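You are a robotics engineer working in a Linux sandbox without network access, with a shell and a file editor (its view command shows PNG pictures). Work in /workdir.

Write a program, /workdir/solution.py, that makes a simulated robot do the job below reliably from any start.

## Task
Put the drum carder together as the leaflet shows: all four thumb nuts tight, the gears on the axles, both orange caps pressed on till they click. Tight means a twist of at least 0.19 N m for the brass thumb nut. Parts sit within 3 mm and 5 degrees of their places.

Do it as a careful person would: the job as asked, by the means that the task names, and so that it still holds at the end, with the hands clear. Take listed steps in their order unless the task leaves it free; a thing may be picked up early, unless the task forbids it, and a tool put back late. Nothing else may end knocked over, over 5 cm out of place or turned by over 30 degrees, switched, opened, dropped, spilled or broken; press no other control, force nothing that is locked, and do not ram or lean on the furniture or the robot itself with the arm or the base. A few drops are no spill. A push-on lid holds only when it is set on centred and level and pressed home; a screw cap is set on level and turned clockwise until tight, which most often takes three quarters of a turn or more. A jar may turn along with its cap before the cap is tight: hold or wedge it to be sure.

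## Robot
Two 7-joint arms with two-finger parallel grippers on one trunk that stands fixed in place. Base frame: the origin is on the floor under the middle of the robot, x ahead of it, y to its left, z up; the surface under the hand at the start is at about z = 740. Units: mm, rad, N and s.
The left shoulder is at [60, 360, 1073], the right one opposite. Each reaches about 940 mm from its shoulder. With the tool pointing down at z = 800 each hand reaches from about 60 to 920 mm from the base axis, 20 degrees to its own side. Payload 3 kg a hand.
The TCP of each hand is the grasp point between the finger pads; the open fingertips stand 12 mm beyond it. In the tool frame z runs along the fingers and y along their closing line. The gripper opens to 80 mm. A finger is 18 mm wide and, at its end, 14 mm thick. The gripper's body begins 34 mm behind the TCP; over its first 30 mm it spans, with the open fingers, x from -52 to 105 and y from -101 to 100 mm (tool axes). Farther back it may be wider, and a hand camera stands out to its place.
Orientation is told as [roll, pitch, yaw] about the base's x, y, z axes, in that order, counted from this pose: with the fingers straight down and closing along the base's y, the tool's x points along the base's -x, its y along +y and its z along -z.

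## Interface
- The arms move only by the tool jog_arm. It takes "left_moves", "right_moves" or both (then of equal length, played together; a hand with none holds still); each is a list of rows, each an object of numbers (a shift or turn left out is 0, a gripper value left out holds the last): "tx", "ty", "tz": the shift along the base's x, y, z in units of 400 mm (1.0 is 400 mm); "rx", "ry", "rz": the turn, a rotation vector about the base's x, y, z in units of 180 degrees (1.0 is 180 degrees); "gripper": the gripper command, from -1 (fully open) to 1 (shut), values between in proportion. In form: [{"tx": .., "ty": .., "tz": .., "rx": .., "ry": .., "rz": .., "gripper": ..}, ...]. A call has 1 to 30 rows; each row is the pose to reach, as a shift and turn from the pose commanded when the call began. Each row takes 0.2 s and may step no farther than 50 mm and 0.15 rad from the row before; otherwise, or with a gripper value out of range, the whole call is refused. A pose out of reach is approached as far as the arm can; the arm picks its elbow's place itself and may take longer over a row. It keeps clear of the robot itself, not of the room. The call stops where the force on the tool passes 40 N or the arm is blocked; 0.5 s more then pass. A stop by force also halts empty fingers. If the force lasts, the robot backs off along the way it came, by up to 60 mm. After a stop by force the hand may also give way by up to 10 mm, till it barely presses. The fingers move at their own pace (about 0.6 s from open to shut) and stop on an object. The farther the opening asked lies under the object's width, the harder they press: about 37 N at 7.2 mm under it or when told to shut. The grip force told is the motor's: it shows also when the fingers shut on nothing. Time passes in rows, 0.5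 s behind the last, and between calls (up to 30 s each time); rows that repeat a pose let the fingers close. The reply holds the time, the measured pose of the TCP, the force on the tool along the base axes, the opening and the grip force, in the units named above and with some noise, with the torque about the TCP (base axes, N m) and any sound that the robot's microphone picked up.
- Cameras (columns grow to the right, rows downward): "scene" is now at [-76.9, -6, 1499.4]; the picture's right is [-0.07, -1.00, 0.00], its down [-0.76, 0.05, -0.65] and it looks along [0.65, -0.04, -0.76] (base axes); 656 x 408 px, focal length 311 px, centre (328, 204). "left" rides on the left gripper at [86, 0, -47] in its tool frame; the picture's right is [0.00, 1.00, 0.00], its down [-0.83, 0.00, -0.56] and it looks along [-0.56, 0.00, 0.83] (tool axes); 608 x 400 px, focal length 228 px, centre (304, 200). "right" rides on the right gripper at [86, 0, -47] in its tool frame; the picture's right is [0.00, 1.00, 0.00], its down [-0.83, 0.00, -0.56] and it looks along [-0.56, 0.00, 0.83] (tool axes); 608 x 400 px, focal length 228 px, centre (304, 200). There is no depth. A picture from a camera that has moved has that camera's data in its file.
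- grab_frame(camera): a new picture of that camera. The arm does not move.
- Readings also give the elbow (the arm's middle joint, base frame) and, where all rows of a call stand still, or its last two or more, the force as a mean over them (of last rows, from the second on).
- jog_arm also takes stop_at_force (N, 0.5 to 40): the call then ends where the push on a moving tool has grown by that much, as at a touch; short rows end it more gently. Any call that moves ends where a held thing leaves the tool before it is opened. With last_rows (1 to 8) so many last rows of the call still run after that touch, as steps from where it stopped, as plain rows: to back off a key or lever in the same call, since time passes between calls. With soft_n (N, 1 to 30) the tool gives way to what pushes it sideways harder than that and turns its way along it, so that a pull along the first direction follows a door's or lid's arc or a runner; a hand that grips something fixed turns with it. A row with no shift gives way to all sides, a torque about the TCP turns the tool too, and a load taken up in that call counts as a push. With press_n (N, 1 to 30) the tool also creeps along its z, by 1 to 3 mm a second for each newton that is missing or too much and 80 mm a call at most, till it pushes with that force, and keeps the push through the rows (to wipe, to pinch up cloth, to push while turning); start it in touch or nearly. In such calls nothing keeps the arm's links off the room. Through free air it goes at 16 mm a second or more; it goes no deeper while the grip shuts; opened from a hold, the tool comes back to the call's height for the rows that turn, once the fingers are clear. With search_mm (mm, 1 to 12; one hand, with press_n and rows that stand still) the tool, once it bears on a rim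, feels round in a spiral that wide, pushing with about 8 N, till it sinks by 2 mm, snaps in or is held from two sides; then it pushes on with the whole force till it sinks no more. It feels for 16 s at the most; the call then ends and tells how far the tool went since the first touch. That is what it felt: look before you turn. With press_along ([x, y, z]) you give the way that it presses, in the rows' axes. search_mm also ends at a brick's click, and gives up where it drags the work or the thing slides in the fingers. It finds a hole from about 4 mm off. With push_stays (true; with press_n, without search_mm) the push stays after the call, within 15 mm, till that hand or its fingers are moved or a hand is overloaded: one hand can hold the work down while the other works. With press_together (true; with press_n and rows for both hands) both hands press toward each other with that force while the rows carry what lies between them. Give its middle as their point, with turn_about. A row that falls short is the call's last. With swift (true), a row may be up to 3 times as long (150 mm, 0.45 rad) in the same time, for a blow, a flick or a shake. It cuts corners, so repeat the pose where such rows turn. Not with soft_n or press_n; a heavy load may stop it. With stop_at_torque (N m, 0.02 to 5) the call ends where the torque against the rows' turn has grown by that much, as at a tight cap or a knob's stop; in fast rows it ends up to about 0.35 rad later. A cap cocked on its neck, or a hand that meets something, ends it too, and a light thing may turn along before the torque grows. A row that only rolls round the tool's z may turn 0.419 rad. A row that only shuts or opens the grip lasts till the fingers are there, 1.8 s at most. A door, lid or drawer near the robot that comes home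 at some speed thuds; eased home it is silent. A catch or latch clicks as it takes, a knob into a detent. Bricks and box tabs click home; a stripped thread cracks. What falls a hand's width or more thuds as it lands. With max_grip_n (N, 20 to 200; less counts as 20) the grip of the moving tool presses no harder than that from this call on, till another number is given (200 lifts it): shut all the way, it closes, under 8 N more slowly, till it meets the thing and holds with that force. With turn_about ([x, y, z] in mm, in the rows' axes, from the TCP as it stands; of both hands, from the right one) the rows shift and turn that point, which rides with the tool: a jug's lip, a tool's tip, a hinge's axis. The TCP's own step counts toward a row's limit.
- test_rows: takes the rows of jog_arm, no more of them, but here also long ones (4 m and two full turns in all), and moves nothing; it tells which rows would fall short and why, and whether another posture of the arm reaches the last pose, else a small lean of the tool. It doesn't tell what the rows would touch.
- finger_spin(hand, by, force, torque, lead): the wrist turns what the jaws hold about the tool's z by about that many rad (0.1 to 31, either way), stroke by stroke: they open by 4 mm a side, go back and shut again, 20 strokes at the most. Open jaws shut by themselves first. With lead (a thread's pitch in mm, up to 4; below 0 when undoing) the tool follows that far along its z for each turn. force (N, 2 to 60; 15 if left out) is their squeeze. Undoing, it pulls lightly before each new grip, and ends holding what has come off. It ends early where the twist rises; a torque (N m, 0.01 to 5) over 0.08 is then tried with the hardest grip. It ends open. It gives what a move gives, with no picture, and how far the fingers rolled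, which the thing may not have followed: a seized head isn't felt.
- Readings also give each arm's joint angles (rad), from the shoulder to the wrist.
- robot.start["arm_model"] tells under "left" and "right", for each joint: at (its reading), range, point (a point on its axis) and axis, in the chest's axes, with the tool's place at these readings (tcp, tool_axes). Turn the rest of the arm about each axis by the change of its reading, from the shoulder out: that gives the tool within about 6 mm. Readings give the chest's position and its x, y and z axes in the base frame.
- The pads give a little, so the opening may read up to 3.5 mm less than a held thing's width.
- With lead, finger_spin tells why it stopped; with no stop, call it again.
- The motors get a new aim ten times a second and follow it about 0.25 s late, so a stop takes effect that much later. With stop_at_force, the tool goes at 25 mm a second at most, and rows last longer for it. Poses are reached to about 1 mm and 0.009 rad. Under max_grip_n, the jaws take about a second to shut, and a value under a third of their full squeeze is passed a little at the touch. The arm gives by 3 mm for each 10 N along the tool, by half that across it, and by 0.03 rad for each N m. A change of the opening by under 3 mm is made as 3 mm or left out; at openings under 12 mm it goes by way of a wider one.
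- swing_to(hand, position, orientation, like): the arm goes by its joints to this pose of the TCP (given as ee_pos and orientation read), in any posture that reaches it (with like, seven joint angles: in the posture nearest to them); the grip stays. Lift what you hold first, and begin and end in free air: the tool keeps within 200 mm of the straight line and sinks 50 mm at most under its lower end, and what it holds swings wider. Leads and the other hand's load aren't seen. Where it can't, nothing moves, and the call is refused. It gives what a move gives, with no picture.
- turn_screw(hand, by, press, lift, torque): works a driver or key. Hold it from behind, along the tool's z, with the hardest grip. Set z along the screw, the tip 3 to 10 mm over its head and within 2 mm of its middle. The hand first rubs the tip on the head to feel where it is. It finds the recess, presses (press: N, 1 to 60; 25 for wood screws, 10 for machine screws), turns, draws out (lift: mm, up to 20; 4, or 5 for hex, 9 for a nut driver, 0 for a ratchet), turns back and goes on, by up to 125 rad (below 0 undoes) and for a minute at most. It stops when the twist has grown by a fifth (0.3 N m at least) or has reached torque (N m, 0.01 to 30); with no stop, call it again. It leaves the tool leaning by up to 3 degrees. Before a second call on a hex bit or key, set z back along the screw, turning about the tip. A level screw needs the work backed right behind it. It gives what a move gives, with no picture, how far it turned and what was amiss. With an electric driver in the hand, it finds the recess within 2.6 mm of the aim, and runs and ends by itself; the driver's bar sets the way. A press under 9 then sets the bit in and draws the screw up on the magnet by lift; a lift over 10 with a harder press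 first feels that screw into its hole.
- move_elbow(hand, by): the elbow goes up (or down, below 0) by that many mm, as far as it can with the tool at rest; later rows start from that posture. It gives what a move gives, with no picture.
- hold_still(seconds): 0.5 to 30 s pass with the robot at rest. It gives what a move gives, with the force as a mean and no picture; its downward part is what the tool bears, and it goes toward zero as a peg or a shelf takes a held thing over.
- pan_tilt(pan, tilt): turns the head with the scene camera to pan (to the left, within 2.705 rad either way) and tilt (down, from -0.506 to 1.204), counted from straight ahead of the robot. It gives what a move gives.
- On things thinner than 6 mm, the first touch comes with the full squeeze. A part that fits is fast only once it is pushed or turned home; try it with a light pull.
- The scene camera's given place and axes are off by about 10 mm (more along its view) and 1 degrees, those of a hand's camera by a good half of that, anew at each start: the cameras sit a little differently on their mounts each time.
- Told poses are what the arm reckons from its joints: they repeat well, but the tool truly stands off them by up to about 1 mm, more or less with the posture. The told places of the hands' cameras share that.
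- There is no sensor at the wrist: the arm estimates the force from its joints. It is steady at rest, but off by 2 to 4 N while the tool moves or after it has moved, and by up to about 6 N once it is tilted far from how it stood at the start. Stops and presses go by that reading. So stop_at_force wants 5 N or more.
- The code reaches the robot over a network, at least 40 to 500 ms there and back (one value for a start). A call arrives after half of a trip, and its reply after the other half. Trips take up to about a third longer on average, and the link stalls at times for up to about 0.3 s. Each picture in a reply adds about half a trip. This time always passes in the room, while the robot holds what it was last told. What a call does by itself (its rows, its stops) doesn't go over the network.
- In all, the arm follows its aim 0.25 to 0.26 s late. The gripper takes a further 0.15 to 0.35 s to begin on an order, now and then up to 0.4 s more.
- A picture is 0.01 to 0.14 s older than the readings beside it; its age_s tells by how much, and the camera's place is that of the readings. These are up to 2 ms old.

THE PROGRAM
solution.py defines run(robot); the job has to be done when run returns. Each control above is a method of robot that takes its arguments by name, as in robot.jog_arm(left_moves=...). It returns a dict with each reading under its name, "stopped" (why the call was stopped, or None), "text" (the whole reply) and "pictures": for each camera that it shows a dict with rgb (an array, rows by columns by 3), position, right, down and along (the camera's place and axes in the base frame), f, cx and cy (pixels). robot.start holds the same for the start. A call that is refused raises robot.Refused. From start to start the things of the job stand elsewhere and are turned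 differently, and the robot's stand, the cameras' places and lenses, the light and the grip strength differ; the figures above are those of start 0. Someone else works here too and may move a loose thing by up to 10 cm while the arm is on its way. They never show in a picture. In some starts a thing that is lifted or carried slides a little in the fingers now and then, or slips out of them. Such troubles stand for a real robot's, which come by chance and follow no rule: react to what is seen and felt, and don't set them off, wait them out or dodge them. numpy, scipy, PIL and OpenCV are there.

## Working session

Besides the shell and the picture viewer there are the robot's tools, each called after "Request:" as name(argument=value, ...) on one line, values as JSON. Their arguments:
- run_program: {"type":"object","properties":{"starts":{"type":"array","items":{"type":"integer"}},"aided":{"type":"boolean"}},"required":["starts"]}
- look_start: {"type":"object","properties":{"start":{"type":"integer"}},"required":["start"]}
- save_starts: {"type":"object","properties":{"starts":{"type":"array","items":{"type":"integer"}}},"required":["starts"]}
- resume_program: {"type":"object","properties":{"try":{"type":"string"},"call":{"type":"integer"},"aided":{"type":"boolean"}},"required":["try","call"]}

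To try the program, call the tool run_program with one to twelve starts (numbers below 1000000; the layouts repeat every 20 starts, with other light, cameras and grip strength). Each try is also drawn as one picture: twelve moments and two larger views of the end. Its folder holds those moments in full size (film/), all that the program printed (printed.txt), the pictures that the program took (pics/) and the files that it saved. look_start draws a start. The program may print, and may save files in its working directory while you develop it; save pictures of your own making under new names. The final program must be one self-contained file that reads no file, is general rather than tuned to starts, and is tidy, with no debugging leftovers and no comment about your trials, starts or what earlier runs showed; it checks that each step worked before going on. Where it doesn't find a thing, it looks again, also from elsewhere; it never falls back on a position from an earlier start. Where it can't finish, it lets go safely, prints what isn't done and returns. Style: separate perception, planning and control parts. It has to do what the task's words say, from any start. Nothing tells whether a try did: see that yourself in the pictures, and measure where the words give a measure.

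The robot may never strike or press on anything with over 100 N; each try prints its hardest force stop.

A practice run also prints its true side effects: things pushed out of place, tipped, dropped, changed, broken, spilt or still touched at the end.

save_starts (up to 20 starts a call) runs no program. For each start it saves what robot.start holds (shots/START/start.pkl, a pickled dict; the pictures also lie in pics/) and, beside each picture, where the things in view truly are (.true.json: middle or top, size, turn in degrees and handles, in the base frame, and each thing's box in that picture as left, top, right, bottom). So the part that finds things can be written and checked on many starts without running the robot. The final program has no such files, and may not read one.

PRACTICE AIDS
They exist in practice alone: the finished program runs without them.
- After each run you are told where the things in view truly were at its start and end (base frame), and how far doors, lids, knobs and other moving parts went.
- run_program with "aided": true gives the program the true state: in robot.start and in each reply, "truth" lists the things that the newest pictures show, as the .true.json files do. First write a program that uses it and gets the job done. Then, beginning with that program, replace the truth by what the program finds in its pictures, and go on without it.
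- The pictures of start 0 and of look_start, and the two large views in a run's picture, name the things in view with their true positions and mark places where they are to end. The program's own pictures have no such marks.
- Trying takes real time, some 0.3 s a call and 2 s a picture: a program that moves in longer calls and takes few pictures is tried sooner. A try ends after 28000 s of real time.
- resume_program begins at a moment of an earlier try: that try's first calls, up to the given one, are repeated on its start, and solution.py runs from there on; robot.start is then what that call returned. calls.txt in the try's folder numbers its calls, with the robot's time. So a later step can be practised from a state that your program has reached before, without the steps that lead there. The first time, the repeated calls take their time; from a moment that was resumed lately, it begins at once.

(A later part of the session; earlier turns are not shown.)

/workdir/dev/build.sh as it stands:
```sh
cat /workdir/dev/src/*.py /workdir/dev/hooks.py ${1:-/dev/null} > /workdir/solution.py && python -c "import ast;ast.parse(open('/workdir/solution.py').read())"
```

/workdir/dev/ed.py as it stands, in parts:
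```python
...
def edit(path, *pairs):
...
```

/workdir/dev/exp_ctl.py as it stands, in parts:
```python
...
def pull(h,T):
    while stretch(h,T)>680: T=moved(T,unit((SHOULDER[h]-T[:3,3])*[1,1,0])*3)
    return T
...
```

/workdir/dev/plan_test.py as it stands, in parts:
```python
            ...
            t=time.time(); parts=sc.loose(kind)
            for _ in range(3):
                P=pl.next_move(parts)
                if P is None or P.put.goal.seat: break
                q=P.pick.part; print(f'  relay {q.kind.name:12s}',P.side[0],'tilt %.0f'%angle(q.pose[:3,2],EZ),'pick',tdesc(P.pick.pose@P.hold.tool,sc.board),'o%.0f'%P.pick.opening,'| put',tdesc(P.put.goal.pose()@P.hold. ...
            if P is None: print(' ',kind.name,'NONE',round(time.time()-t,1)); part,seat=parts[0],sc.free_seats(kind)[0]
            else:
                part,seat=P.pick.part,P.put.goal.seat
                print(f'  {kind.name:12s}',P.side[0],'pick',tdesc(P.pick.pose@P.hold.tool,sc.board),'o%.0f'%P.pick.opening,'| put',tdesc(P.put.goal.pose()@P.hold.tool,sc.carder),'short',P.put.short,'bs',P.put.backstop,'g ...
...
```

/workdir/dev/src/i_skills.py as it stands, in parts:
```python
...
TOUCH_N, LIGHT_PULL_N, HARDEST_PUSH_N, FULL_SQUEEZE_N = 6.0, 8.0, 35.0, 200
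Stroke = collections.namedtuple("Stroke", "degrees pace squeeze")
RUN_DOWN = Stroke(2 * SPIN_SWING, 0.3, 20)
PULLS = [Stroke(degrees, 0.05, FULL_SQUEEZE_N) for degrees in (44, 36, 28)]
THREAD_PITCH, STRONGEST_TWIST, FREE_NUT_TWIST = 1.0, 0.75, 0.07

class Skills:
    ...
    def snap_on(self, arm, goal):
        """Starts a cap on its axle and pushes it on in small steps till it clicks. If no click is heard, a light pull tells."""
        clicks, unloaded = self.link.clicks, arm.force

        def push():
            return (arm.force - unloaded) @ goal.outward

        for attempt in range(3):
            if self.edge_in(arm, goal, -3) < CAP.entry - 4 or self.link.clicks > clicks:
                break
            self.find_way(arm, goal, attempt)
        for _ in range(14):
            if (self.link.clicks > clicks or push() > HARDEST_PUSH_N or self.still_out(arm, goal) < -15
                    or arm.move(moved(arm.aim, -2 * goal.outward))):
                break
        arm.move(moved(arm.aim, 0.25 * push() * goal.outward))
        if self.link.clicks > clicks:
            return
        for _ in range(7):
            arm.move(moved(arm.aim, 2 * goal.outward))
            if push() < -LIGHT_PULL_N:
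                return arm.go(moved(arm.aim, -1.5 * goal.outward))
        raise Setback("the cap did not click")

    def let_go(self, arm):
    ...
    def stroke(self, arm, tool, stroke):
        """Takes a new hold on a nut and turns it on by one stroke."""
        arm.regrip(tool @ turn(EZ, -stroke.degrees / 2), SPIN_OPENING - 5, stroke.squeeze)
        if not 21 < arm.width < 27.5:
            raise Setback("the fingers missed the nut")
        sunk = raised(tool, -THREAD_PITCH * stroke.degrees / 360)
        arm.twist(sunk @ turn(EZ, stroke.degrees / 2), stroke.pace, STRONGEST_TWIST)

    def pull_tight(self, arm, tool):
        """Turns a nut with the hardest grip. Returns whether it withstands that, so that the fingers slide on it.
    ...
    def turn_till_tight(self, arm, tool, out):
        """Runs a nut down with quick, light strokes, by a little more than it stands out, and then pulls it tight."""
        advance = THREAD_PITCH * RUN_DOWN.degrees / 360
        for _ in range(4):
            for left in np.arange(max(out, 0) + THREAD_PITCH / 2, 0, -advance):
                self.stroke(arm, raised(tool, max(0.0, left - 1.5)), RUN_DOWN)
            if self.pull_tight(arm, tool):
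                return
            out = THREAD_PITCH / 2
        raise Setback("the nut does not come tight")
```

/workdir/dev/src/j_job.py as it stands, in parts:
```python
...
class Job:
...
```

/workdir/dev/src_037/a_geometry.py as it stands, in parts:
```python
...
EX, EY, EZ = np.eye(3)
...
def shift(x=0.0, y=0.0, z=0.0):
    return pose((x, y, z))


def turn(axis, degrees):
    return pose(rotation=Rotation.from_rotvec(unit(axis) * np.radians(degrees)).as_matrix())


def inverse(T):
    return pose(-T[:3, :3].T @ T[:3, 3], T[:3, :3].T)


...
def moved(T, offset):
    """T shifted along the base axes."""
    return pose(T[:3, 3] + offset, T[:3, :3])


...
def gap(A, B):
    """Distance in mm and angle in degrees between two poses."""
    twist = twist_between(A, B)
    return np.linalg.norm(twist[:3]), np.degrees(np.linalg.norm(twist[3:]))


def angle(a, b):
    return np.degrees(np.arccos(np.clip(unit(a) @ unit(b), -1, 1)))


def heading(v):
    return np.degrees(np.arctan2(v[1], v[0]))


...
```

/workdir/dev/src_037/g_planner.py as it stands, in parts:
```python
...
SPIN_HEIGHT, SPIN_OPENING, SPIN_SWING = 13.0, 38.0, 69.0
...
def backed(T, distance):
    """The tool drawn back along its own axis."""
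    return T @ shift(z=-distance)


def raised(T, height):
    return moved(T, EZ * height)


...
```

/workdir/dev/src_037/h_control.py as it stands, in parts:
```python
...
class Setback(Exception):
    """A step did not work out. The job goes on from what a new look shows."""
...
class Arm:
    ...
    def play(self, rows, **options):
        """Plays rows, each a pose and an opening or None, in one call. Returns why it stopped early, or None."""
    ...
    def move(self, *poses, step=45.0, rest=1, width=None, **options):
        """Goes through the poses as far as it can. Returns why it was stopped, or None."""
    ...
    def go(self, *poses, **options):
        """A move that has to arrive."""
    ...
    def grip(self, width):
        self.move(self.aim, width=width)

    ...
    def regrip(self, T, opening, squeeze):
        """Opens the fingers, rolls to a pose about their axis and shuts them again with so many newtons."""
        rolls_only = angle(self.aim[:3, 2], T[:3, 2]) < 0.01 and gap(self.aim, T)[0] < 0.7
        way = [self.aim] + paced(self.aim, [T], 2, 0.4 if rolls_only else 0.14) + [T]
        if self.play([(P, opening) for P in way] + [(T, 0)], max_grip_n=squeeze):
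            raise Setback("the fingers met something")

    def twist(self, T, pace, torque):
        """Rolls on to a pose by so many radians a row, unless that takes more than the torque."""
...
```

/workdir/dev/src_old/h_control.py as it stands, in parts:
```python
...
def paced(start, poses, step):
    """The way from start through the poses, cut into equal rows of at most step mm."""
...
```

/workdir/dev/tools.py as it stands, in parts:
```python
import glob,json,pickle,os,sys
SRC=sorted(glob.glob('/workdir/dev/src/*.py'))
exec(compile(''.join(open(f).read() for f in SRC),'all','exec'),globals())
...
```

```bash
cd /workdir/dev; python3 - <<'EOF'
exec(open('/workdir/dev/ed.py').read())
edit('src/h_control.py', '''        """Opens the fingers, rolls to a pose about their axis and shuts them again with so many newtons."""
        rolls_only = angle(self.aim[:3, 2], T[:3, 2]) < 0.01 and gap(self.aim, T)[0] < 0.7
        way = [self.aim] + paced(self.aim, [T], 2, 0.4 if rolls_only else 0.14) + [T]
''', '''        """Opens the fingers, rolls to a pose about their axis and shuts them again with so many newtons.

        Open fingertips sweep a wide circle, so they are drawn back a little while they roll."""
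        clear = backed(self.aim, 4)
        rolled = clear @ turn(EZ, heading((inverse(clear) @ T)[:3, 0]))
        way = [self.aim, clear] + paced(clear, [rolled], 2, 0.4) + [backed(T, 4), T, T]
''')
edit('src/i_skills.py', '''        if self.link.clicks > clicks:
            return
        for _ in range(7):
            arm.move(moved(arm.aim, 2 * goal.outward))
            if push() < -LIGHT_PULL_N:
                return arm.go(moved(arm.aim, -1.5 * goal.outward))
        raise Setback("the cap did not click")
''', '''        if self.link.clicks == clicks and not self.holds_fast(arm, goal.outward, unloaded):
            raise Setback("the cap did not click")

    def holds_fast(self, arm, outward, unloaded):
        """Whether the load withstands a light pull. unloaded is the force that the arm reads when it is free."""
        for _ in range(7):
            arm.move(moved(arm.aim, 2 * outward))
            if (unloaded - arm.force) @ outward > LIGHT_PULL_N:
                arm.move(moved(arm.aim, -1.5 * outward))
                return True
        return False
''')
EOF
grep -n -A3 "^def heading\|^def turn" src/a_geometry.py
cat > x_jump.py <<'EOF'

def run(robot):
    job = Job(robot); sk = job.skills; arm = sk.arms['right']
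    arm.aim = moved(arm.tool, np.array([-0.4, 1.7, 0.3]))
    tool = arm.aim @ turn(EZ, -SPIN_SWING)
    for k in range(4):
        sk.stroke(arm, raised(tool, -0.3 * k), RUN_DOWN)
        print(sk.link.state['time'], arm.tool[:3, 3], arm.width, arm.force, sk.link.state['stopped'])
    print(sk.pull_tight(arm, raised(tool, -0.6)), sk.link.state['time'])
EOF
cd /workdir; sh dev/build.sh dev/x_jump.py
```

```text
39:def turn(axis, degrees):
40-    return pose(rotation=Rotation.from_rotvec(unit(axis) * np.radians(degrees)).as_matrix())
41-
42-
--
75:def heading(v):
76-    return np.degrees(np.arctan2(v[1], v[0]))
77-
78-
```

Request:
resume_program(try="037_start515", call=926)

```text
start 515: the program ran to its end; ended at 1920 s after 17 calls; force stops 0; side effects: none; picture: runs/040_start515/film.png
truly, at the start (base frame, mm): carder side wall middle [677.0, 232.0, 781.0], turned -18.0 degrees; green bearing rail middle [648.0, 146.0, 761.0], turned -18.0 degrees; carder side wall middle [662.0, 188.0, 781.0], turned -18.0 degrees; green bearing rail middle [636.0, 108.0, 761.0], turned -18.0 degrees; carder feed chute middle [491.0, 277.0, 769.0], turned -108.0 degrees; large carding drum middle [539.0, -249.0, 797.0], turned -108.0 degrees; small carding drum middle [355.0, -220.0, 777.0], turned -108.0 degrees; packer brush bar middle [450.0, 152.0, 759.0], turned -108.0 degrees; red drum guard middle [466.0, 204.0, 759.0], turned -108.0 degrees; large white gear middle [390.0, -31.0, 799.0], turned -108.0 degrees; black crank gear middle [345.0, -122.0, 787.0], turned -108.0 degrees; brass thumb nut middle [345.0, 181.0, 747.0], turned 2.0 degrees; brass thumb nut middle [354.0, 103.0, 754.0], turned 172.0 degrees; brass thumb nut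 middle [381.0, 270.0, 747.0], turned 113.0 degrees; brass thumb nut middle [434.0, -134.0, 754.0], turned 137.0 degrees; orange axle cap middle [549.0, 218.0, 755.0], turned -108.0 degrees
truly, at the end (base frame, mm): carder side wall middle [564.0, -33.0, 799.0], turned -109.0 degrees; green bearing rail middle [564.0, -34.0, 836.0], turned -109.0 degrees; carder side wall middle [629.0, -55.0, 799.0], turned -109.0 degrees; green bearing rail middle [628.0, -56.0, 836.0], turned -109.0 degrees; carder feed chute middle [626.0, 43.0, 790.0], turned -109.0 degrees; large carding drum middle [568.0, -53.0, 824.0], turned -109.0 degrees; small carding drum middle [591.0, 12.0, 824.0], turned -109.0 degrees; packer brush bar middle [573.0, -112.0, 848.0], turned -109.0 degrees; red drum guard middle [618.0, 17.0, 848.0], turned -109.0 degrees; large white gear middle [390.0, -32.0, 799.0], turned -108.0 degrees; black crank gear middle [345.0, -122.0, 787.0], turned -108.0 degrees; brass thumb nut middle [539.0, -105.0, 860.0], turned 24.0 degrees; brass thumb nut middle [588.0, 39.0, 860.0], turned -108.0 degrees; brass thumb nut middle [603.0, -127.0, 860.0], turned -102.0 degrees; brass thumb nut middle [653.0, 16.0, 860.0], turned 63.0 degrees; orange axle cap middle [549.0, 218.0, 755.0], turned -108.0 degrees
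1872.2 [ 604.3 -128.   872.8] 25.3 [-1.5 -6.1  1.3] None
1879.6 [ 604.2 -127.9  872.6] 25.3 [-1.5 -4.2  2.7] None
1886.4 [ 604.1 -127.9  872.3] 25.3 [ 0.  -3.9  2. ] None
1893.6 [ 603.8 -127.4  871.6] 25.3 [ 0.2 -4.6  2.2] None
False 1919.8
```

```bash
cd /workdir; cat runs/$(ls runs | tail -1)/log.txt | cut -c1-160; python3 -m pyflakes <(cat dev/src/*.py) 2>&1 | head; cat dev/src/*.py | grep -n -i -E "start [0-9]|trial|debug|TODO|earlier run|print\(" | head; sed -n 1,40p dev/src/a_geometry.py
```

```text
 1865.1 #930  MOUNTED side wall (0, 34.0, 31)
 1865.1 #930  MOUNTED side wall (0, -34.0, 31)
 1865.1 #930  MOUNTED feed chute (-102.0, 0, 0)
 1865.1 #930  MOUNTED small drum (-51.0, 0, 56.5)
 1865.1 #930  MOUNTED large drum (18.0, 0, 56.5)
 1865.1 #930  MOUNTED bearing rail (0, 34.0, 69)
 1865.1 #930  MOUNTED bearing rail (0, -34.0, 69)
 1865.1 #930  MOUNTED drum guard (-76.0, 0, 81)
 1865.1 #930  MOUNTED brush bar (76.0, 0, 81)
 1865.1 #930  MOUNTED thumb nut (76.0, -34.0, 93)
 1865.1 #930  MOUNTED thumb nut (-76.0, -34.0, 93)
 1865.1 #930  MOUNTED thumb nut (-76.0, 34.0, 93)
 1872.2 #932     STROKE off [ 0.4 -1.7 -0.9] F [-1.5 -6.1  1.3] w 25.3 [0.46, 0.41, -0.06, 2.06, 0.04, 0.68, 1.14]
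 1879.6 #934     STROKE off [ 0.3 -1.6 -0.8] F [-1.5 -4.2  2.7] w 25.3 [0.47, 0.41, -0.06, 2.07, 0.04, 0.67, 1.13]
 1886.4 #936     STROKE off [ 0.2 -1.6 -0.8] F [ 0.  -3.9  2. ] w 25.3 [0.47, 0.41, -0.06, 2.06, 0.05, 0.67, 1.13]
 1901.2 #940     STROKE off [ 0.6 -1.4 -1.3] F [ 2.6 -3.6  1.1] w 24.8 [0.34, 0.41, 0.07, 2.06, -0.04, 0.67, 0.37]
 1902.8 #941     pull d 0.01 turns 1.66 25.3 24.8 20.7
 1909.0 #943     STROKE off [ 1.1 -1.1 -0.7] F [-0.4 -0.9  1.3] w 25.0 [0.33, 0.41, 0.08, 2.06, -0.05, 0.67, 0.3]
 1910.5 #944     pull d -0.11 turns 1.76 25.3 25.0 20.7
 1919.8 #947     pull d 0.04 turns 1.84 25.0 25.3 20.8
python3.13: No module named pyflakes
2561:        print(f"Stopped: {setback}.")
2565:    print("Not on the carder: " + ", ".join(missing) + "." if missing else "The drum carder is put together.")
import collections
import contextlib
import copy
import functools
import itertools
import re
from dataclasses import dataclass

import cv2
import numpy as np
from scipy.ndimage import maximum_filter
from scipy.optimize import least_squares
from scipy.spatial import ConvexHull
from scipy.spatial.transform import Rotation


# =====================================================================================
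# Geometry: poses are 4 x 4 matrices, lengths are in mm
# =====================================================================================

EX, EY, EZ = np.eye(3)


def unit(v):
    v = np.asarray(v, float)
    return v / np.maximum(np.linalg.norm(v, axis=-1, keepdims=True), 1e-12)


def pose(position=(0, 0, 0), rotation=np.eye(3)):
    T = np.eye(4)
    T[:3, :3], T[:3, 3] = rotation, position
    return T


def shift(x=0.0, y=0.0, z=0.0):
    return pose((x, y, z))


def turn(axis, degrees):
    return pose(rotation=Rotation.from_rotvec(unit(axis) * np.radians(degrees)).as_matrix())
```

```bash
cd /workdir; for r in 501 513 515 511; do grep -h "pull d" runs/037_start$r/log.txt | awk '{printf "%s/%s/%s ", $5,$7,$10} END {print ""}'; done; cat runs/040_start515/calls.txt | tail -18 | tr '\n' ';'; grep -n "FULL_SQUEEZE_N" solution.py
```

```text
0.22/6.65/42.2 0.27/6.75/41.9 0.45/6.82/41.8 0.24/6.26/42.0 0.27/6.36/41.8 0.10/6.44/41.7 0.26/1.27/42.2 -0.05/1.37/41.8 0.17/1.45/42.0 0.14/7.42/42.0 0.07/7.52/42.6 0.17/7.60/42.6 
-0.16/6.98/42.8 0.36/7.08/42.9 0.27/7.15/42.9 -0.21/7.35/42.7 0.01/7.45/43.1 0.19/7.53/42.9 0.29/8.80/43.0 0.20/8.90/42.9 0.15/8.98/42.4 0.19/7.81/43.3 0.23/7.91/42.2 0.40/7.99/42.8 0.19/7.80/43.0 0.34/7.90/43.2 0.44/7.98/42.6 
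-0.09/7.80/21.0 0.05/7.90/21.1 0.08/7.98/21.2 0.18/9.25/21.3 0.02/9.35/20.8 0.09/9.43/21.2 0.21/7.41/21.1 0.11/7.51/21.0 0.14/7.59/21.1 -0.01/6.65/20.6 0.07/6.75/21.2 0.10/6.83/21.2 0.04/8.10/21.0 0.02/8.20/21.1 0.14/8.28/21.0 0.10/9.55/21.4 0.13/9.65/21.4 0.14/9.73/21.0 0.23/1.65/20.7 0.15/1.75/20.7 0.16/1.83/21.2 
0.06/7.42/24.0 0.04/7.52/23.6 0.17/7.60/23.6 0.14/7.80/23.8 -0.04/7.90/23.9 0.07/7.98/24.3 -0.04/9.25/24.5 0.09/9.35/24.1 0.08/9.43/23.8 -0.01/10.70/24.1 0.11/10.80/24.4 0.10/10.88/24.1 0.02/12.15/24.3 -0.06/12.25/24.2 0.12/12.33/24.4 0.20/0.89/23.7 0.10/0.99/23.9 0.07/1.07/23.9 0.10/7.03/24.1 0.12/7.13/24.3 0.11/7.21/23.5 0.09/0.89/23.9 0.13/0.99/24.2 0.16/1.07/24.6 
926 1865.1 s jog_arm;927 1869.5 s jog_arm;928 1872.2 s jog_arm;929 1877.0 s jog_arm;930 1879.6 s jog_arm;931 1883.8 s jog_arm;932 1886.4 s jog_arm;933 1890.8 s jog_arm;934 1893.6 s jog_arm;935 1897.2 s jog_arm;936 1901.2 s jog_arm;937 1902.8 s jog_arm;938 1905.6 s jog_arm;939 1909.0 s jog_arm;940 1910.5 s jog_arm;941 1913.3 s jog_arm;942 1917.3 s jog_arm;943 1919.8 s jog_arm;2024:TOUCH_N, LIGHT_PULL_N, HARDEST_PUSH_N, FULL_SQUEEZE_N = 6.0, 8.0, 35.0, 200
2028:PULLS = [Stroke(degrees, 0.05, FULL_SQUEEZE_N) for degrees in (44, 36, 28)]
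2350:            arm.move(arm.aim, width=SPIN_OPENING, max_grip_n=FULL_SQUEEZE_N)
```

```bash
cd /workdir; cat dev/x_torque.py; for r in 400 404 407; do echo == $r; grep -v -E "swing_to|follow|carder|trace" runs/036_start$r/log.txt | tail -32 | sed -e 's/  */ /g' -e 's/\[ /[/g' | cut -c1-190; done | tail -75; for r in runs/037_start*; do echo -n "$r "; grep -h "pull d" $r/log.txt | awk '{s+=$5;f+=$10;n++} END {if(n) print n, s/n, f/n; else print ""}'; done
```

```text
def _x_turn(self, arm, tool, height):
    def tz(): return round(float(np.array(arm.reading("torque")) @ arm.tool[:3, 2]), 3)
    total = 0
    def stroke(degrees, pace, squeeze, limit, static):
        nonlocal height, total
        lower = max(0.0, height - degrees / 360)
        arm.regrip(raised(tool, height) @ turn(EZ, -degrees / 2), SPIN_OPENING - 5, squeeze)
        t0, w0, before = tz(), arm.width, arm.tool
        end = raised(tool, lower) @ turn(EZ, degrees / 2)
        stopped = arm.play([(P, None) for P in paced(arm.aim, [end], 2, pace) + [end] * (2 if static == 2 else 0)], stop_at_torque=limit)
        t1, w1, f1, g = tz(), arm.width, arm.force, arm.reading("grasp_force")
        done = gap(before, arm.tool)[1]; total += done; height = max(0.0, height - done / 360)
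        t2 = None
        if static:
            arm.grip(SPIN_OPENING - 5); t2 = tz()
        log('X', 'run  ' if squeeze < 100 else 'PROBE', 'turns %.2f' % (total / 360), 'did %.0f' % done, 'stop' if stopped else '', 't', t0, t1, t2, 'd', t2 is not None and round(t1 - t2, 3), 'w', w0, w1, 'g', g, 'F', f1, 'all', arm.reading("torque"))
    for count in range(21):
        stroke(2 * SPIN_SWING, 0.3, 20, 0.6, count >= 14)
        if count in (1, 4, 8, 12) or count >= 14:
            stroke(25, 0.05, 200, 0.6, 1 + count % 2)
    for k in range(3):
        stroke(25, 0.03, 200, 0.6, 1)
    for limit in (0.2, 0.25, 0.3, 0.35):
        stroke(25, 0.03, 200, limit, 1)
    log(self.link.state["text"][:900])
    raise TimeoutError("experiment over")
Skills.turn_till_tight = _x_turn
def _x_assemble(self):
    self.get_bearings()
    self.persist(lambda: self.advance(NUT), lambda: True, 5)
Job.assemble = _x_assemble
 ~~~~~~~~~~~~~~~~~~~^^^^^^^^^^^^^^^^^^^^^^^
 File "solution.py", line 2316, in tighten
 self.turn_till_tight(arm, tool, max(0.0, out - 1))
 ~~~~~~~~~~~~~~~~~~~~^^^^^^^^^^^^^^^^^^^^^^^^^^^^^^
 File "solution.py", line 2660, in _x_turn
 raise TimeoutError("experiment over")
TimeoutError: experiment over

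 458.9 #189 END
== 404
 File "solution.py", line 2664, in _x_assemble
 self.persist(lambda: self.advance(NUT), lambda: True, 5)
 ~~~~~~~~~~~~^^^^^^^^^^^^^^^^^^^^^^^^^^^^^^^^^^^^^^^^^^^^
 File "solution.py", line 2477, in persist
 step()
 ~~~~^^
 File "solution.py", line 2664, in <lambda>
 self.persist(lambda: self.advance(NUT), lambda: True, 5)
 ~~~~~~~~~~~~^^^^^
 File "solution.py", line 2537, in g
 try: r = f(*a, **k)
 ~^^^^^^^^^
 File "solution.py", line 2537, in g
 try: r = f(*a, **k)
 ~^^^^^^^^^
 File "solution.py", line 2456, in advance
 return self.screw_down(part, seat)
 ~~~~~~~~~~~~~~~^^^^^^^^^^^^
 File "solution.py", line 2537, in g
 try: r = f(*a, **k)
 ~^^^^^^^^^
 File "solution.py", line 2440, in screw_down
 self.skills.tighten(arm, part, seat, tool)
 ~~~~~~~~~~~~~~~~~~~^^^^^^^^^^^^^^^^^^^^^^^
 File "solution.py", line 2316, in tighten
 self.turn_till_tight(arm, tool, max(0.0, out - 1))
 ~~~~~~~~~~~~~~~~~~~~^^^^^^^^^^^^^^^^^^^^^^^^^^^^^^
 File "solution.py", line 2660, in _x_turn
 raise TimeoutError("experiment over")
TimeoutError: experiment over

 540.9 #221 END
== 407
 File "solution.py", line 2664, in _x_assemble
 self.persist(lambda: self.advance(NUT), lambda: True, 5)
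 ~~~~~~~~~~~~^^^^^^^^^^^^^^^^^^^^^^^^^^^^^^^^^^^^^^^^^^^^
 File "solution.py", line 2477, in persist
 step()
 ~~~~^^
 File "solution.py", line 2664, in <lambda>
 self.persist(lambda: self.advance(NUT), lambda: True, 5)
 ~~~~~~~~~~~~^^^^^
 File "solution.py", line 2537, in g
 try: r = f(*a, **k)
 ~^^^^^^^^^
 File "solution.py", line 2537, in g
 try: r = f(*a, **k)
 ~^^^^^^^^^
 File "solution.py", line 2456, in advance
 return self.screw_down(part, seat)
 ~~~~~~~~~~~~~~~^^^^^^^^^^^^
 File "solution.py", line 2537, in g
 try: r = f(*a, **k)
 ~^^^^^^^^^
 File "solution.py", line 2440, in screw_down
 self.skills.tighten(arm, part, seat, tool)
 ~~~~~~~~~~~~~~~~~~~^^^^^^^^^^^^^^^^^^^^^^^
 File "solution.py", line 2316, in tighten
 self.turn_till_tight(arm, tool, max(0.0, out - 1))
 ~~~~~~~~~~~~~~~~~~~~^^^^^^^^^^^^^^^^^^^^^^^^^^^^^^
 File "solution.py", line 2660, in _x_turn
 raise TimeoutError("experiment over")
TimeoutError: experiment over

 435.2 #186 END
runs/037_start501 12 0.1925 42.05
runs/037_start508 12 0.196667 40.0833
runs/037_start509 12 0.168333 31.0917
runs/037_start511 24 0.0804167 24.05
runs/037_start512 12 0.215 38.8333
runs/037_start513 15 0.192667 42.8467
runs/037_start514 12 0.188333 33.0083
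runs/037_start515 21 0.0980952 21.0619
runs/037_start518 
runs/037_start519 12 0.174167 34.8417
```

```bash
cd /workdir; for r in 400 404 407; do echo == $r; grep " X " runs/036_start$r/log.txt | grep -v "d False" | sed -e 's/  */ /g' -e 's/\[ /[/g' -e 's/ F .*//' | cut -d' ' -f5- | tail -19; done
cat > dev/x_jump.py <<'EOF'

def run(robot):
    st = robot.finger_spin(hand='right', by=6, force=15, torque=0.25, lead=1)
    print('\n'.join(l for l in st['text'].split('\n') if not l.startswith(('left', 'chest', 'head'))))
EOF
sh dev/build.sh dev/x_jump.py
```

```text
== 400
run turns 6.48 did 138 t 0.091 -0.1 -0.061 d -0.039 w 25.4 25.1 g 17.1
PROBE turns 6.55 did 25 t -0.1 -0.32 0.021 d -0.341 w 25.1 24.8 g 38.2
run turns 6.93 did 138 t -0.04 -0.11 0.01 d -0.12 w 25.4 25.1 g 17.4
PROBE turns 7.00 did 25 t 0.011 -0.271 0.07 d -0.341 w 25.1 24.8 g 38.9
run turns 7.38 did 138 t -0.0 -0.08 0.02 d -0.1 w 25.4 25.1 g 17.8
PROBE turns 7.44 did 21 stop t 0.03 -0.05 -0.04 d -0.01 w 25.1 24.6 g 39.1
run turns 7.82 did 138 t -0.042 -0.169 0.02 d -0.189 w 25.4 25.1 g 17.1
PROBE turns 7.89 did 24 t 0.009 -0.4 -0.071 d -0.329 w 25.1 24.6 g 38.6
run turns 8.27 did 138 t 0.009 -0.17 -0.05 d -0.12 w 25.4 25.1 g 18.0
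PROBE turns 8.34 did 24 t 0.04 -0.269 0.011 d -0.28 w 25.1 24.8 g 39.4
run turns 8.72 did 138 t -0.021 -0.119 -0.039 d -0.08 w 25.4 25.1 g 18.3
PROBE turns 8.79 did 25 t -0.03 -0.33 -0.02 d -0.31 w 25.1 24.8 g 38.9
PROBE turns 8.85 did 20 stop t 0.111 -0.139 -0.099 d -0.04 w 25.1 24.6 g 38.6
PROBE turns 8.92 did 24 t 0.031 -0.36 -0.011 d -0.349 w 25.1 24.8 g 39.0
PROBE turns 8.98 did 24 t -0.07 -0.37 0.01 d -0.38 w 25.1 24.6 g 39.3
PROBE turns 8.98 did 1 stop t -0.1 0.12 -0.099 d 0.219 w 25.1 25.1 g 38.8
PROBE turns 8.99 did 1 stop t -0.049 0.13 0.01 d 0.12 w 25.1 25.1 g 38.6
PROBE turns 9.04 did 18 stop t -0.031 -0.01 -0.03 d 0.02 w 25.1 24.6 g 38.7
PROBE turns 9.09 did 20 stop t -0.071 -0.04 -0.04 d 0.0 w 25.1 24.6 g 39.0
== 404
run turns 6.49 did 138 t 0.051 -0.08 -0.14 d 0.06 w 25.2 24.8 g 18.0
PROBE turns 6.56 did 25 t -0.129 -0.01 0.15 d -0.16 w 24.5 24.5 g 34.9
run turns 6.95 did 138 t 0.101 0.04 0.04 d 0.0 w 25.2 24.8 g 18.2
PROBE turns 7.02 did 25 t -0.139 -0.2 -0.03 d -0.17 w 24.5 24.5 g 34.8
run turns 7.40 did 138 t 0.001 -0.06 -0.05 d -0.01 w 25.2 24.8 g 18.8
PROBE turns 7.47 did 25 t -0.029 -0.03 0.03 d -0.06 w 24.5 24.5 g 34.9
run turns 7.85 did 138 t 0.02 0.06 -0.01 d 0.07 w 25.2 24.8 g 19.5
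PROBE turns 7.92 did 25 t -0.019 -0.32 -0.16 d -0.16 w 24.5 24.5 g 34.7
run turns 8.31 did 138 t -0.199 0.11 -0.241 d 0.351 w 25.2 24.8 g 19.3
PROBE turns 8.37 did 25 t -0.109 -0.06 0.03 d -0.09 w 24.5 24.5 g 35.3
run turns 8.76 did 138 t 0.061 -0.051 -0.081 d 0.03 w 25.2 24.8 g 18.0
PROBE turns 8.83 did 25 t -0.17 -0.119 -0.06 d -0.059 w 24.5 24.5 g 35.5
PROBE turns 8.90 did 25 t -0.089 -0.17 -0.04 d -0.13 w 24.5 24.5 g 35.2
PROBE turns 8.96 did 25 t 0.02 -0.27 -0.16 d -0.11 w 24.5 24.5 g 34.8
PROBE turns 9.03 did 25 t -0.23 -0.23 -0.11 d -0.12 w 24.5 24.5 g 34.9
PROBE turns 9.03 did 0 stop t -0.119 -0.219 -0.199 d -0.02 w 24.5 24.5 g 34.4
PROBE turns 9.03 did 0 stop t -0.219 0.11 0.11 d 0.0 w 24.5 24.5 g 35.5
PROBE turns 9.04 did 1 stop t 0.1 -0.16 -0.12 d -0.04 w 24.5 24.5 g 35.0
PROBE turns 9.10 did 25 t -0.27 -0.09 -0.02 d -0.07 w 24.5 24.5 g 34.9
== 407
run turns 6.49 did 138 t -0.14 -0.07 -0.1 d 0.03 w 25.5 25.0 g 14.9
PROBE turns 6.56 did 24 t -0.02 -0.37 -0.11 d -0.26 w 25.0 24.7 g 27.3
run turns 6.94 did 138 t 0.01 -0.11 -0.1 d -0.01 w 25.5 25.0 g 14.9
PROBE turns 7.01 did 25 t -0.1 -0.371 -0.091 d -0.28 w 25.0 24.7 g 26.6
run turns 7.39 did 138 t -0.06 -0.12 -0.12 d 0.0 w 25.5 25.0 g 15.1
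PROBE turns 7.46 did 25 t -0.099 -0.4 -0.18 d -0.22 w 25.0 24.7 g 26.8
run turns 7.84 did 138 t -0.15 -0.01 -0.07 d 0.06 w 25.5 25.0 g 14.8
PROBE turns 7.91 did 25 t -0.031 -0.51 -0.2 d -0.31 w 25.0 24.7 g 27.2
run turns 8.30 did 138 t -0.25 -0.181 -0.1 d -0.081 w 25.5 25.0 g 15.0
PROBE turns 8.36 did 24 t -0.09 -0.35 -0.11 d -0.24 w 25.0 24.7 g 26.9
run turns 8.75 did 138 t -0.05 -0.21 -0.231 d 0.021 w 25.5 25.0 g 15.4
PROBE turns 8.82 did 25 t -0.18 -0.34 -0.17 d -0.17 w 25.0 24.7 g 27.1
PROBE turns 8.88 did 24 t -0.24 -0.43 -0.17 d -0.26 w 25.0 24.7 g 27.4
PROBE turns 8.95 did 25 t -0.12 -0.34 -0.14 d -0.2 w 25.0 24.7 g 26.9
PROBE turns 9.02 did 25 t -0.16 -0.36 -0.11 d -0.25 w 25.0 24.7 g 27.0
PROBE turns 9.06 did 13 stop t -0.12 -0.08 -0.24 d 0.16 w 25.0 25.2 g 27.1
PROBE turns 9.13 did 24 stop t -0.09 -0.13 -0.11 d -0.02 w 25.0 24.7 g 27.3
PROBE turns 9.19 did 25 t -0.11 -0.191 -0.021 d -0.17 w 25.0 24.7 g 26.3
PROBE turns 9.26 did 25 t -0.16 -0.45 -0.22 d -0.23 w 25.0 24.7 g 26.9
```

Request:
resume_program(try="037_start515", call=926)

```text
start 515: the program ran to its end; ended at 1905 s after 1 calls; force stops 0; side effects: none; picture: runs/041_start515/film.png
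truly, at the start (base frame, mm): carder side wall middle [677.0, 232.0, 781.0], turned -18.0 degrees; green bearing rail middle [648.0, 146.0, 761.0], turned -18.0 degrees; carder side wall middle [662.0, 188.0, 781.0], turned -18.0 degrees; green bearing rail middle [636.0, 108.0, 761.0], turned -18.0 degrees; carder feed chute middle [491.0, 277.0, 769.0], turned -108.0 degrees; large carding drum middle [539.0, -249.0, 797.0], turned -108.0 degrees; small carding drum middle [355.0, -220.0, 777.0], turned -108.0 degrees; packer brush bar middle [450.0, 152.0, 759.0], turned -108.0 degrees; red drum guard middle [466.0, 204.0, 759.0], turned -108.0 degrees; large white gear middle [390.0, -31.0, 799.0], turned -108.0 degrees; black crank gear middle [345.0, -122.0, 787.0], turned -108.0 degrees; brass thumb nut middle [345.0, 181.0, 747.0], turned 2.0 degrees; brass thumb nut middle [354.0, 103.0, 754.0], turned 172.0 degrees; brass thumb nut middle [381.0, 270.0, 747.0], turned 113.0 degrees; brass thumb nut middle [434.0, -134.0, 754.0], turned 137.0 degrees; orange axle cap middle [549.0, 218.0, 755.0], turned -108.0 degrees
truly, at the end (base frame, mm): carder side wall middle [564.0, -33.0, 799.0], turned -109.0 degrees; green bearing rail middle [564.0, -34.0, 836.0], turned -109.0 degrees; carder side wall middle [629.0, -56.0, 799.0], turned -109.0 degrees; green bearing rail middle [629.0, -57.0, 836.0], turned -109.0 degrees; carder feed chute middle [627.0, 42.0, 790.0], turned -109.0 degrees; large carding drum middle [569.0, -54.0, 824.0], turned -109.0 degrees; small carding drum middle [592.0, 11.0, 824.0], turned -109.0 degrees; packer brush bar middle [573.0, -113.0, 848.0], turned -109.0 degrees; red drum guard middle [618.0, 17.0, 848.0],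 turned -110.0 degrees; large white gear middle [390.0, -32.0, 799.0], turned -108.0 degrees; black crank gear middle [345.0, -122.0, 787.0], turned -108.0 degrees; brass thumb nut middle [539.0, -105.0, 860.0], turned 23.0 degrees; brass thumb nut middle [589.0, 38.0, 860.0], turned -108.0 degrees; brass thumb nut middle [603.0, -128.0, 860.0], turned -95.0 degrees; brass thumb nut middle [653.0, 16.0, 860.0], turned 63.0 degrees; orange axle cap middle [549.0, 218.0, 755.0], turned -108.0 degrees
time: 1904.5
right_ee_pos: [603.3, -128.6, 877.2]
right_orientation: [0.0, -0.011, -1.447]
right_force: [-0.8, 0.0, 1.1]
right_mean force: [-0.86, -0.1, 1.19]
right_torque: [0.2, -0.1, -0.26]
right_width: 58.6
right_grasp_force: 0.0
right_joint angles: [0.93, 0.463, -0.538, 2.058, 0.342, 0.712, 1.625]
right_elbow: [215.8, -221.1, 1323.9]
fingers rolled: 3.997
strokes: 3
stopped: the twist at the wrist rose to the torque asked for
```

```bash
cd /workdir; cat > dev/x_jump.py <<'EOF'

def run(robot):
    job = Job(robot); sk = job.skills; arm = sk.arms['right']; _J['quiet'] = 1
    arm.aim = moved(arm.tool, np.array([-0.2, 0.8, 0.3]))
    tool = raised(arm.aim @ turn(EZ, -SPIN_SWING), -0.5)
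    def tell(tag):
        th = robot.grab_frame(camera='right')['truth']; th = th['things'] if isinstance(th, dict) else th
        nut = min((t for t in th if 'nut' in t['name']), key=lambda t: np.linalg.norm(np.array(t['centre']) - arm.tool[:3, 3]))
        print(tag, sk.link.state['time'], nut['yaw'], nut['centre'], [t['yaw'] for t in th if 'wall' in t['name'] or 'brush' in t['name']], flush=True)
    def tz(): return round(float(arm.torque @ arm.tool[:3, 2]), 2)
    for k in range(2): sk.stroke(arm, tool, RUN_DOWN)
    tell('2 fast')
    arm.regrip(tool @ turn(EZ, -20), 33, 200); out = [(tz(), arm.width)]
    for k in range(1, 13):
        arm.move(tool @ turn(EZ, -20 + 3 * k), rest=0); out.append((tz(), arm.width))
    arm.grip(33); print(out, tz()); tell('stepped')
    for s in PULLS[:2]: sk.stroke(arm, tool, s)
    tell('pulls')
    for d in (44, 36): sk.stroke(arm, tool, Stroke(d, 0.4, 200))
    tell('fast pulls')
    for s in PULLS[:2]: sk.stroke(arm, raised(tool, -3), s)
    tell('deep')
    for s in PULLS[:2]: sk.stroke(arm, tool @ shift(z=5) @ turn(EY, 15) @ shift(z=-5), s)
    tell('pitched')
    for k in range(2):
        arm.regrip(tool @ turn(EZ, -40), 33, 200); arm.grip(31)
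        arm.play([(tool @ turn(EZ, -40 + 7 * j), 0) for j in range(1, 12)])
    tell('closing')
    for k in range(2):
        arm.regrip(tool @ turn(EZ, -20), 33, 200)
        arm.play([(tool @ turn(EZ, -20 + 4 * j) @ shift(z=5) @ turn(EX, 3) @ shift(z=-5), None) for j in range(1, 11)]); arm.move(tool @ turn(EZ, 20), width=33)
    tell('canted')
    arm.grip(33)
EOF
sh dev/build.sh dev/x_jump.py
```

```text
(no output)
```

Request:
resume_program(try="037_start515", call=926, aided=true)

```text
start 515: the program crashed; ended at 1939 s after 36 calls; force stops 0; side effects: dc nut2 is still touched; picture: runs/042_start515/film.png
truly, at the start (base frame, mm): carder side wall middle [677.0, 232.0, 781.0], turned -18.0 degrees; green bearing rail middle [648.0, 146.0, 761.0], turned -18.0 degrees; carder side wall middle [662.0, 188.0, 781.0], turned -18.0 degrees; green bearing rail middle [636.0, 108.0, 761.0], turned -18.0 degrees; carder feed chute middle [491.0, 277.0, 769.0], turned -108.0 degrees; large carding drum middle [539.0, -249.0, 797.0], turned -108.0 degrees; small carding drum middle [355.0, -220.0, 777.0], turned -108.0 degrees; packer brush bar middle [450.0, 152.0, 759.0], turned -108.0 degrees; red drum guard middle [466.0, 204.0, 759.0], turned -108.0 degrees; large white gear middle [390.0, -31.0, 799.0], turned -108.0 degrees; black crank gear middle [345.0, -122.0, 787.0], turned -108.0 degrees; brass thumb nut middle [345.0, 181.0, 747.0], turned 2.0 degrees; brass thumb nut middle [354.0, 103.0, 754.0], turned 172.0 degrees; brass thumb nut middle [381.0, 270.0, 747.0], turned 113.0 degrees; brass thumb nut middle [434.0, -134.0, 754.0], turned 137.0 degrees; orange axle cap middle [549.0, 218.0, 755.0], turned -108.0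 degrees
truly, at the end (base frame, mm): carder side wall middle [564.0, -33.0, 799.0], turned -109.0 degrees; green bearing rail middle [564.0, -34.0, 836.0], turned -109.0 degrees; carder side wall middle [628.0, -55.0, 799.0], turned -109.0 degrees; green bearing rail middle [628.0, -56.0, 836.0], turned -109.0 degrees; carder feed chute middle [626.0, 43.0, 790.0], turned -109.0 degrees; large carding drum middle [568.0, -54.0, 824.0], turned -108.0 degrees; small carding drum middle [591.0, 12.0, 824.0], turned -109.0 degrees; packer brush bar middle [572.0, -112.0, 848.0], turned -109.0 degrees; red drum guard middle [617.0, 17.0, 848.0], turned -109.0 degrees; large white gear middle [390.0, -32.0, 799.0], turned -108.0 degrees; black crank gear middle [345.0, -122.0, 787.0], turned -108.0 degrees; brass thumb nut middle [539.0, -105.0, 860.0], turned 24.0 degrees; brass thumb nut middle [588.0, 39.0, 860.0], turned -108.0 degrees; brass thumb nut middle [603.0, -127.0, 860.0], turned -101.0 degrees; brass thumb nut middle [652.0, 17.0, 860.0], turned 63.0 degrees; orange axle cap middle [549.0, 218.0, 755.0], turned -108.0 degrees
2 fast 1879.5 -97.0 [603.0, -127.0, 860.0] [-109.0, -109.0, -109.0]
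[(0.16, 25.1), (0.26, 25.0), (0.14, 24.8), (0.16, 24.8), (-0.08, 24.8), (0.17, 25.0), (-0.01, 25.3), (0.08, 25.3), (0.21, 25.3), (-0.0, 25.3), (0.12, 25.3), (0.23, 25.0), (0.15, 24.8)] 0.02
stepped 1898.6 -99.0 [603.0, -127.0, 860.0] [-109.0, -109.0, -109.0]
pulls 1912.7 -100.0 [603.0, -127.0, 860.0] [-109.0, -109.0, -109.0]
fast pulls 1922.2 -100.0 [603.0, -127.0, 860.0] [-109.0, -109.0, -109.0]
deep 1938.2 -101.0 [603.0, -127.0, 860.0] [-109.0, -109.0, -109.0]
Traceback (most recent call last):
  File "solution.py", line 2712, in run
    for s in PULLS[:2]: sk.stroke(arm, tool @ shift(z=5) @ turn(EY, 15) @ shift(z=-5), s)
                        ~~~~~~~~~^^^^^^^^^^^^^^^^^^^^^^^^^^^^^^^^^^^^^^^^^^^^^^^^^^^^^^^^
  File "solution.py", line 2583, in g
    try: r = f(*a, **k)
             ~^^^^^^^^^
  File "solution.py", line 2355, in stroke
    arm.regrip(tool @ turn(EZ, -stroke.degrees / 2), SPIN_OPENING - 5, stroke.squeeze)
    ~~~~~~~~~~^^^^^^^^^^^^^^^^^^^^^^^^^^^^^^^^^^^^^^^^^^^^^^^^^^^^^^^^^^^^^^^^^^^^^^^^
  File "solution.py", line 2583, in g
    try: r = f(*a, **k)
             ~^^^^^^^^^
  File "solution.py", line 2001, in regrip
    if self.play([(P, opening) for P in way] + [(T, 0)], max_grip_n=squeeze):
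       ~~~~~~~~~^^^^^^^^^^^^^^^^^^^^^^^^^^^^^^^^^^^^^^^^^^^^^^^^^^^^^^^^^^^^
  File "solution.py", line 1939, in play
    stopped = self.link.act("jog_arm", **{f"{self.side}_moves": moves}, **options)
  File "solution.py", line 2583, in g
    try: r = f(*a, **k)
             ~^^^^^^^^^
  File "solution.py", line 1867, in act
    raise Setback(f"{control} was refused: {refusal}") from None
<run_path>.Setback: jog_arm was refused: row 5 steps farther than a row can; nothing moved
```

```bash
cd /workdir/dev; python3 - <<'EOF'
exec(open('/workdir/dev/ed.py').read())
edit('src/i_skills.py', 'for degrees in (44, 36, 28)]', 'for degrees in (44, 36, 28, 40, 32)]',
 'THREAD_PITCH, STRONGEST_TWIST, FREE_NUT_TWIST = 1.0, 0.75, 0.07', 'THREAD_PITCH, SPARE_TURNS, STRONGEST_TWIST, FREE_NUT_TWIST = 1.0, 1.2, 0.75, 0.07',
 '''        for _ in range(4):
            for left in np.arange(max(out, 0) + THREAD_PITCH / 2, 0, -advance):
                self.stroke(arm, raised(tool, max(0.0, left - 1.5)), RUN_DOWN)
            if self.pull_tight(arm, tool):
                return
            out = THREAD_PITCH / 2
''', '''        for _ in range(3):
            for left in np.arange(max(out, 0), -SPARE_TURNS * THREAD_PITCH, -advance):
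                self.stroke(arm, raised(tool, max(0.0, left - 1)), RUN_DOWN)
            if self.pull_tight(arm, tool):
                return
            out = 0
''')
EOF
cd /workdir; cp -r dev/src dev/src_043; cat dev/src/*.py > solution.py; python3 -m py_compile solution.py && python3 - <<'EOF'
import ast,builtins,re
src=open('/workdir/solution.py').read(); t=ast.parse(src)
ns={}; exec(compile(src,'s','exec'),ns)
names={n.id for n in ast.walk(t) if isinstance(n,ast.Name) and isinstance(n.ctx,ast.Load)}
bound={n.id for n in ast.walk(t) if isinstance(n,ast.Name) and not isinstance(n.ctx,ast.Load)}|{a.arg for a in ast.walk(t) if isinstance(a,ast.arg)}|{n.name for n in ast.walk(t) if isinstance(n,(ast.FunctionDef,ast.ClassDef,ast.ExceptHandler))}
print('undefined',names-bound-set(ns)-set(dir(builtins)))
print('unused',[k for k in ns if not k.startswith('__') and k not in names and k!='run'])
attrs={n.attr for n in ast.walk(t) if isinstance(n,ast.Attribute)}
print('unused methods',[f.name for c in ast.walk(t) if isinstance(c,ast.ClassDef) for f in c.body if isinstance(f,ast.FunctionDef) and f.name not in attrs and not f.name.startswith('__')])
print(len(src.split('\n')), re.findall(r'open\(|pickle|truth',src))
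EOF
```

```text
undefined set()
unused []
unused methods ['at_height']
2566 []
```

```bash
cd /workdir; grep -n -B2 -A7 "def at_height" dev/src/*.py; python3 - <<'EOF'
import re,glob
for f in glob.glob('/workdir/dev/src/*.py'):
    s=open(f).read()
    n=re.sub(r'    def at_height\(.*?\n\n(?=    def |    @|\n)', '', s, count=1, flags=re.S)
    if n!=s: open(f,'w').write(n); print(f, len(s)-len(n))
EOF
cat dev/src/*.py > solution.py; python3 -m py_compile solution.py; diff -r dev/src dev/src_043; cp dev/src/*.py dev/src_043/; md5sum solution.py
```

```text
dev/src/c_edges.py-64-        return unit(np.concatenate([flat, np.ones_like(flat[..., :1])], -1) @ self.frame(error)[:3, :3].T)
dev/src/c_edges.py-65-
dev/src/c_edges.py:66:    def at_height(self, pixels, z):
dev/src/c_edges.py-67-        rays = self.rays(pixels)
dev/src/c_edges.py-68-        return self.eye + rays * ((z - self.eye[2]) / np.minimum(rays[..., 2], -1e-3))[..., None]
dev/src/c_edges.py-69-
dev/src/c_edges.py-70-    def contains(self, pixels, depth, margin=3):
dev/src/c_edges.py-71-        return (depth > 20) & ((pixels >= margin) & (pixels < self.size - 1 - margin)).all(-1)
dev/src/c_edges.py-72-
dev/src/c_edges.py-73-    def remembered(self, name, make):
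/workdir/dev/src/c_edges.py 168
diff -r dev/src/c_edges.py dev/src_043/c_edges.py
65a66,69
>     def at_height(self, pixels, z):
>         rays = self.rays(pixels)
>         return self.eye + rays * ((z - self.eye[2]) / np.minimum(rays[..., 2], -1e-3))[..., None]
> 
5e31be7a950e8b90e394d83d6916e2dc  solution.py
```

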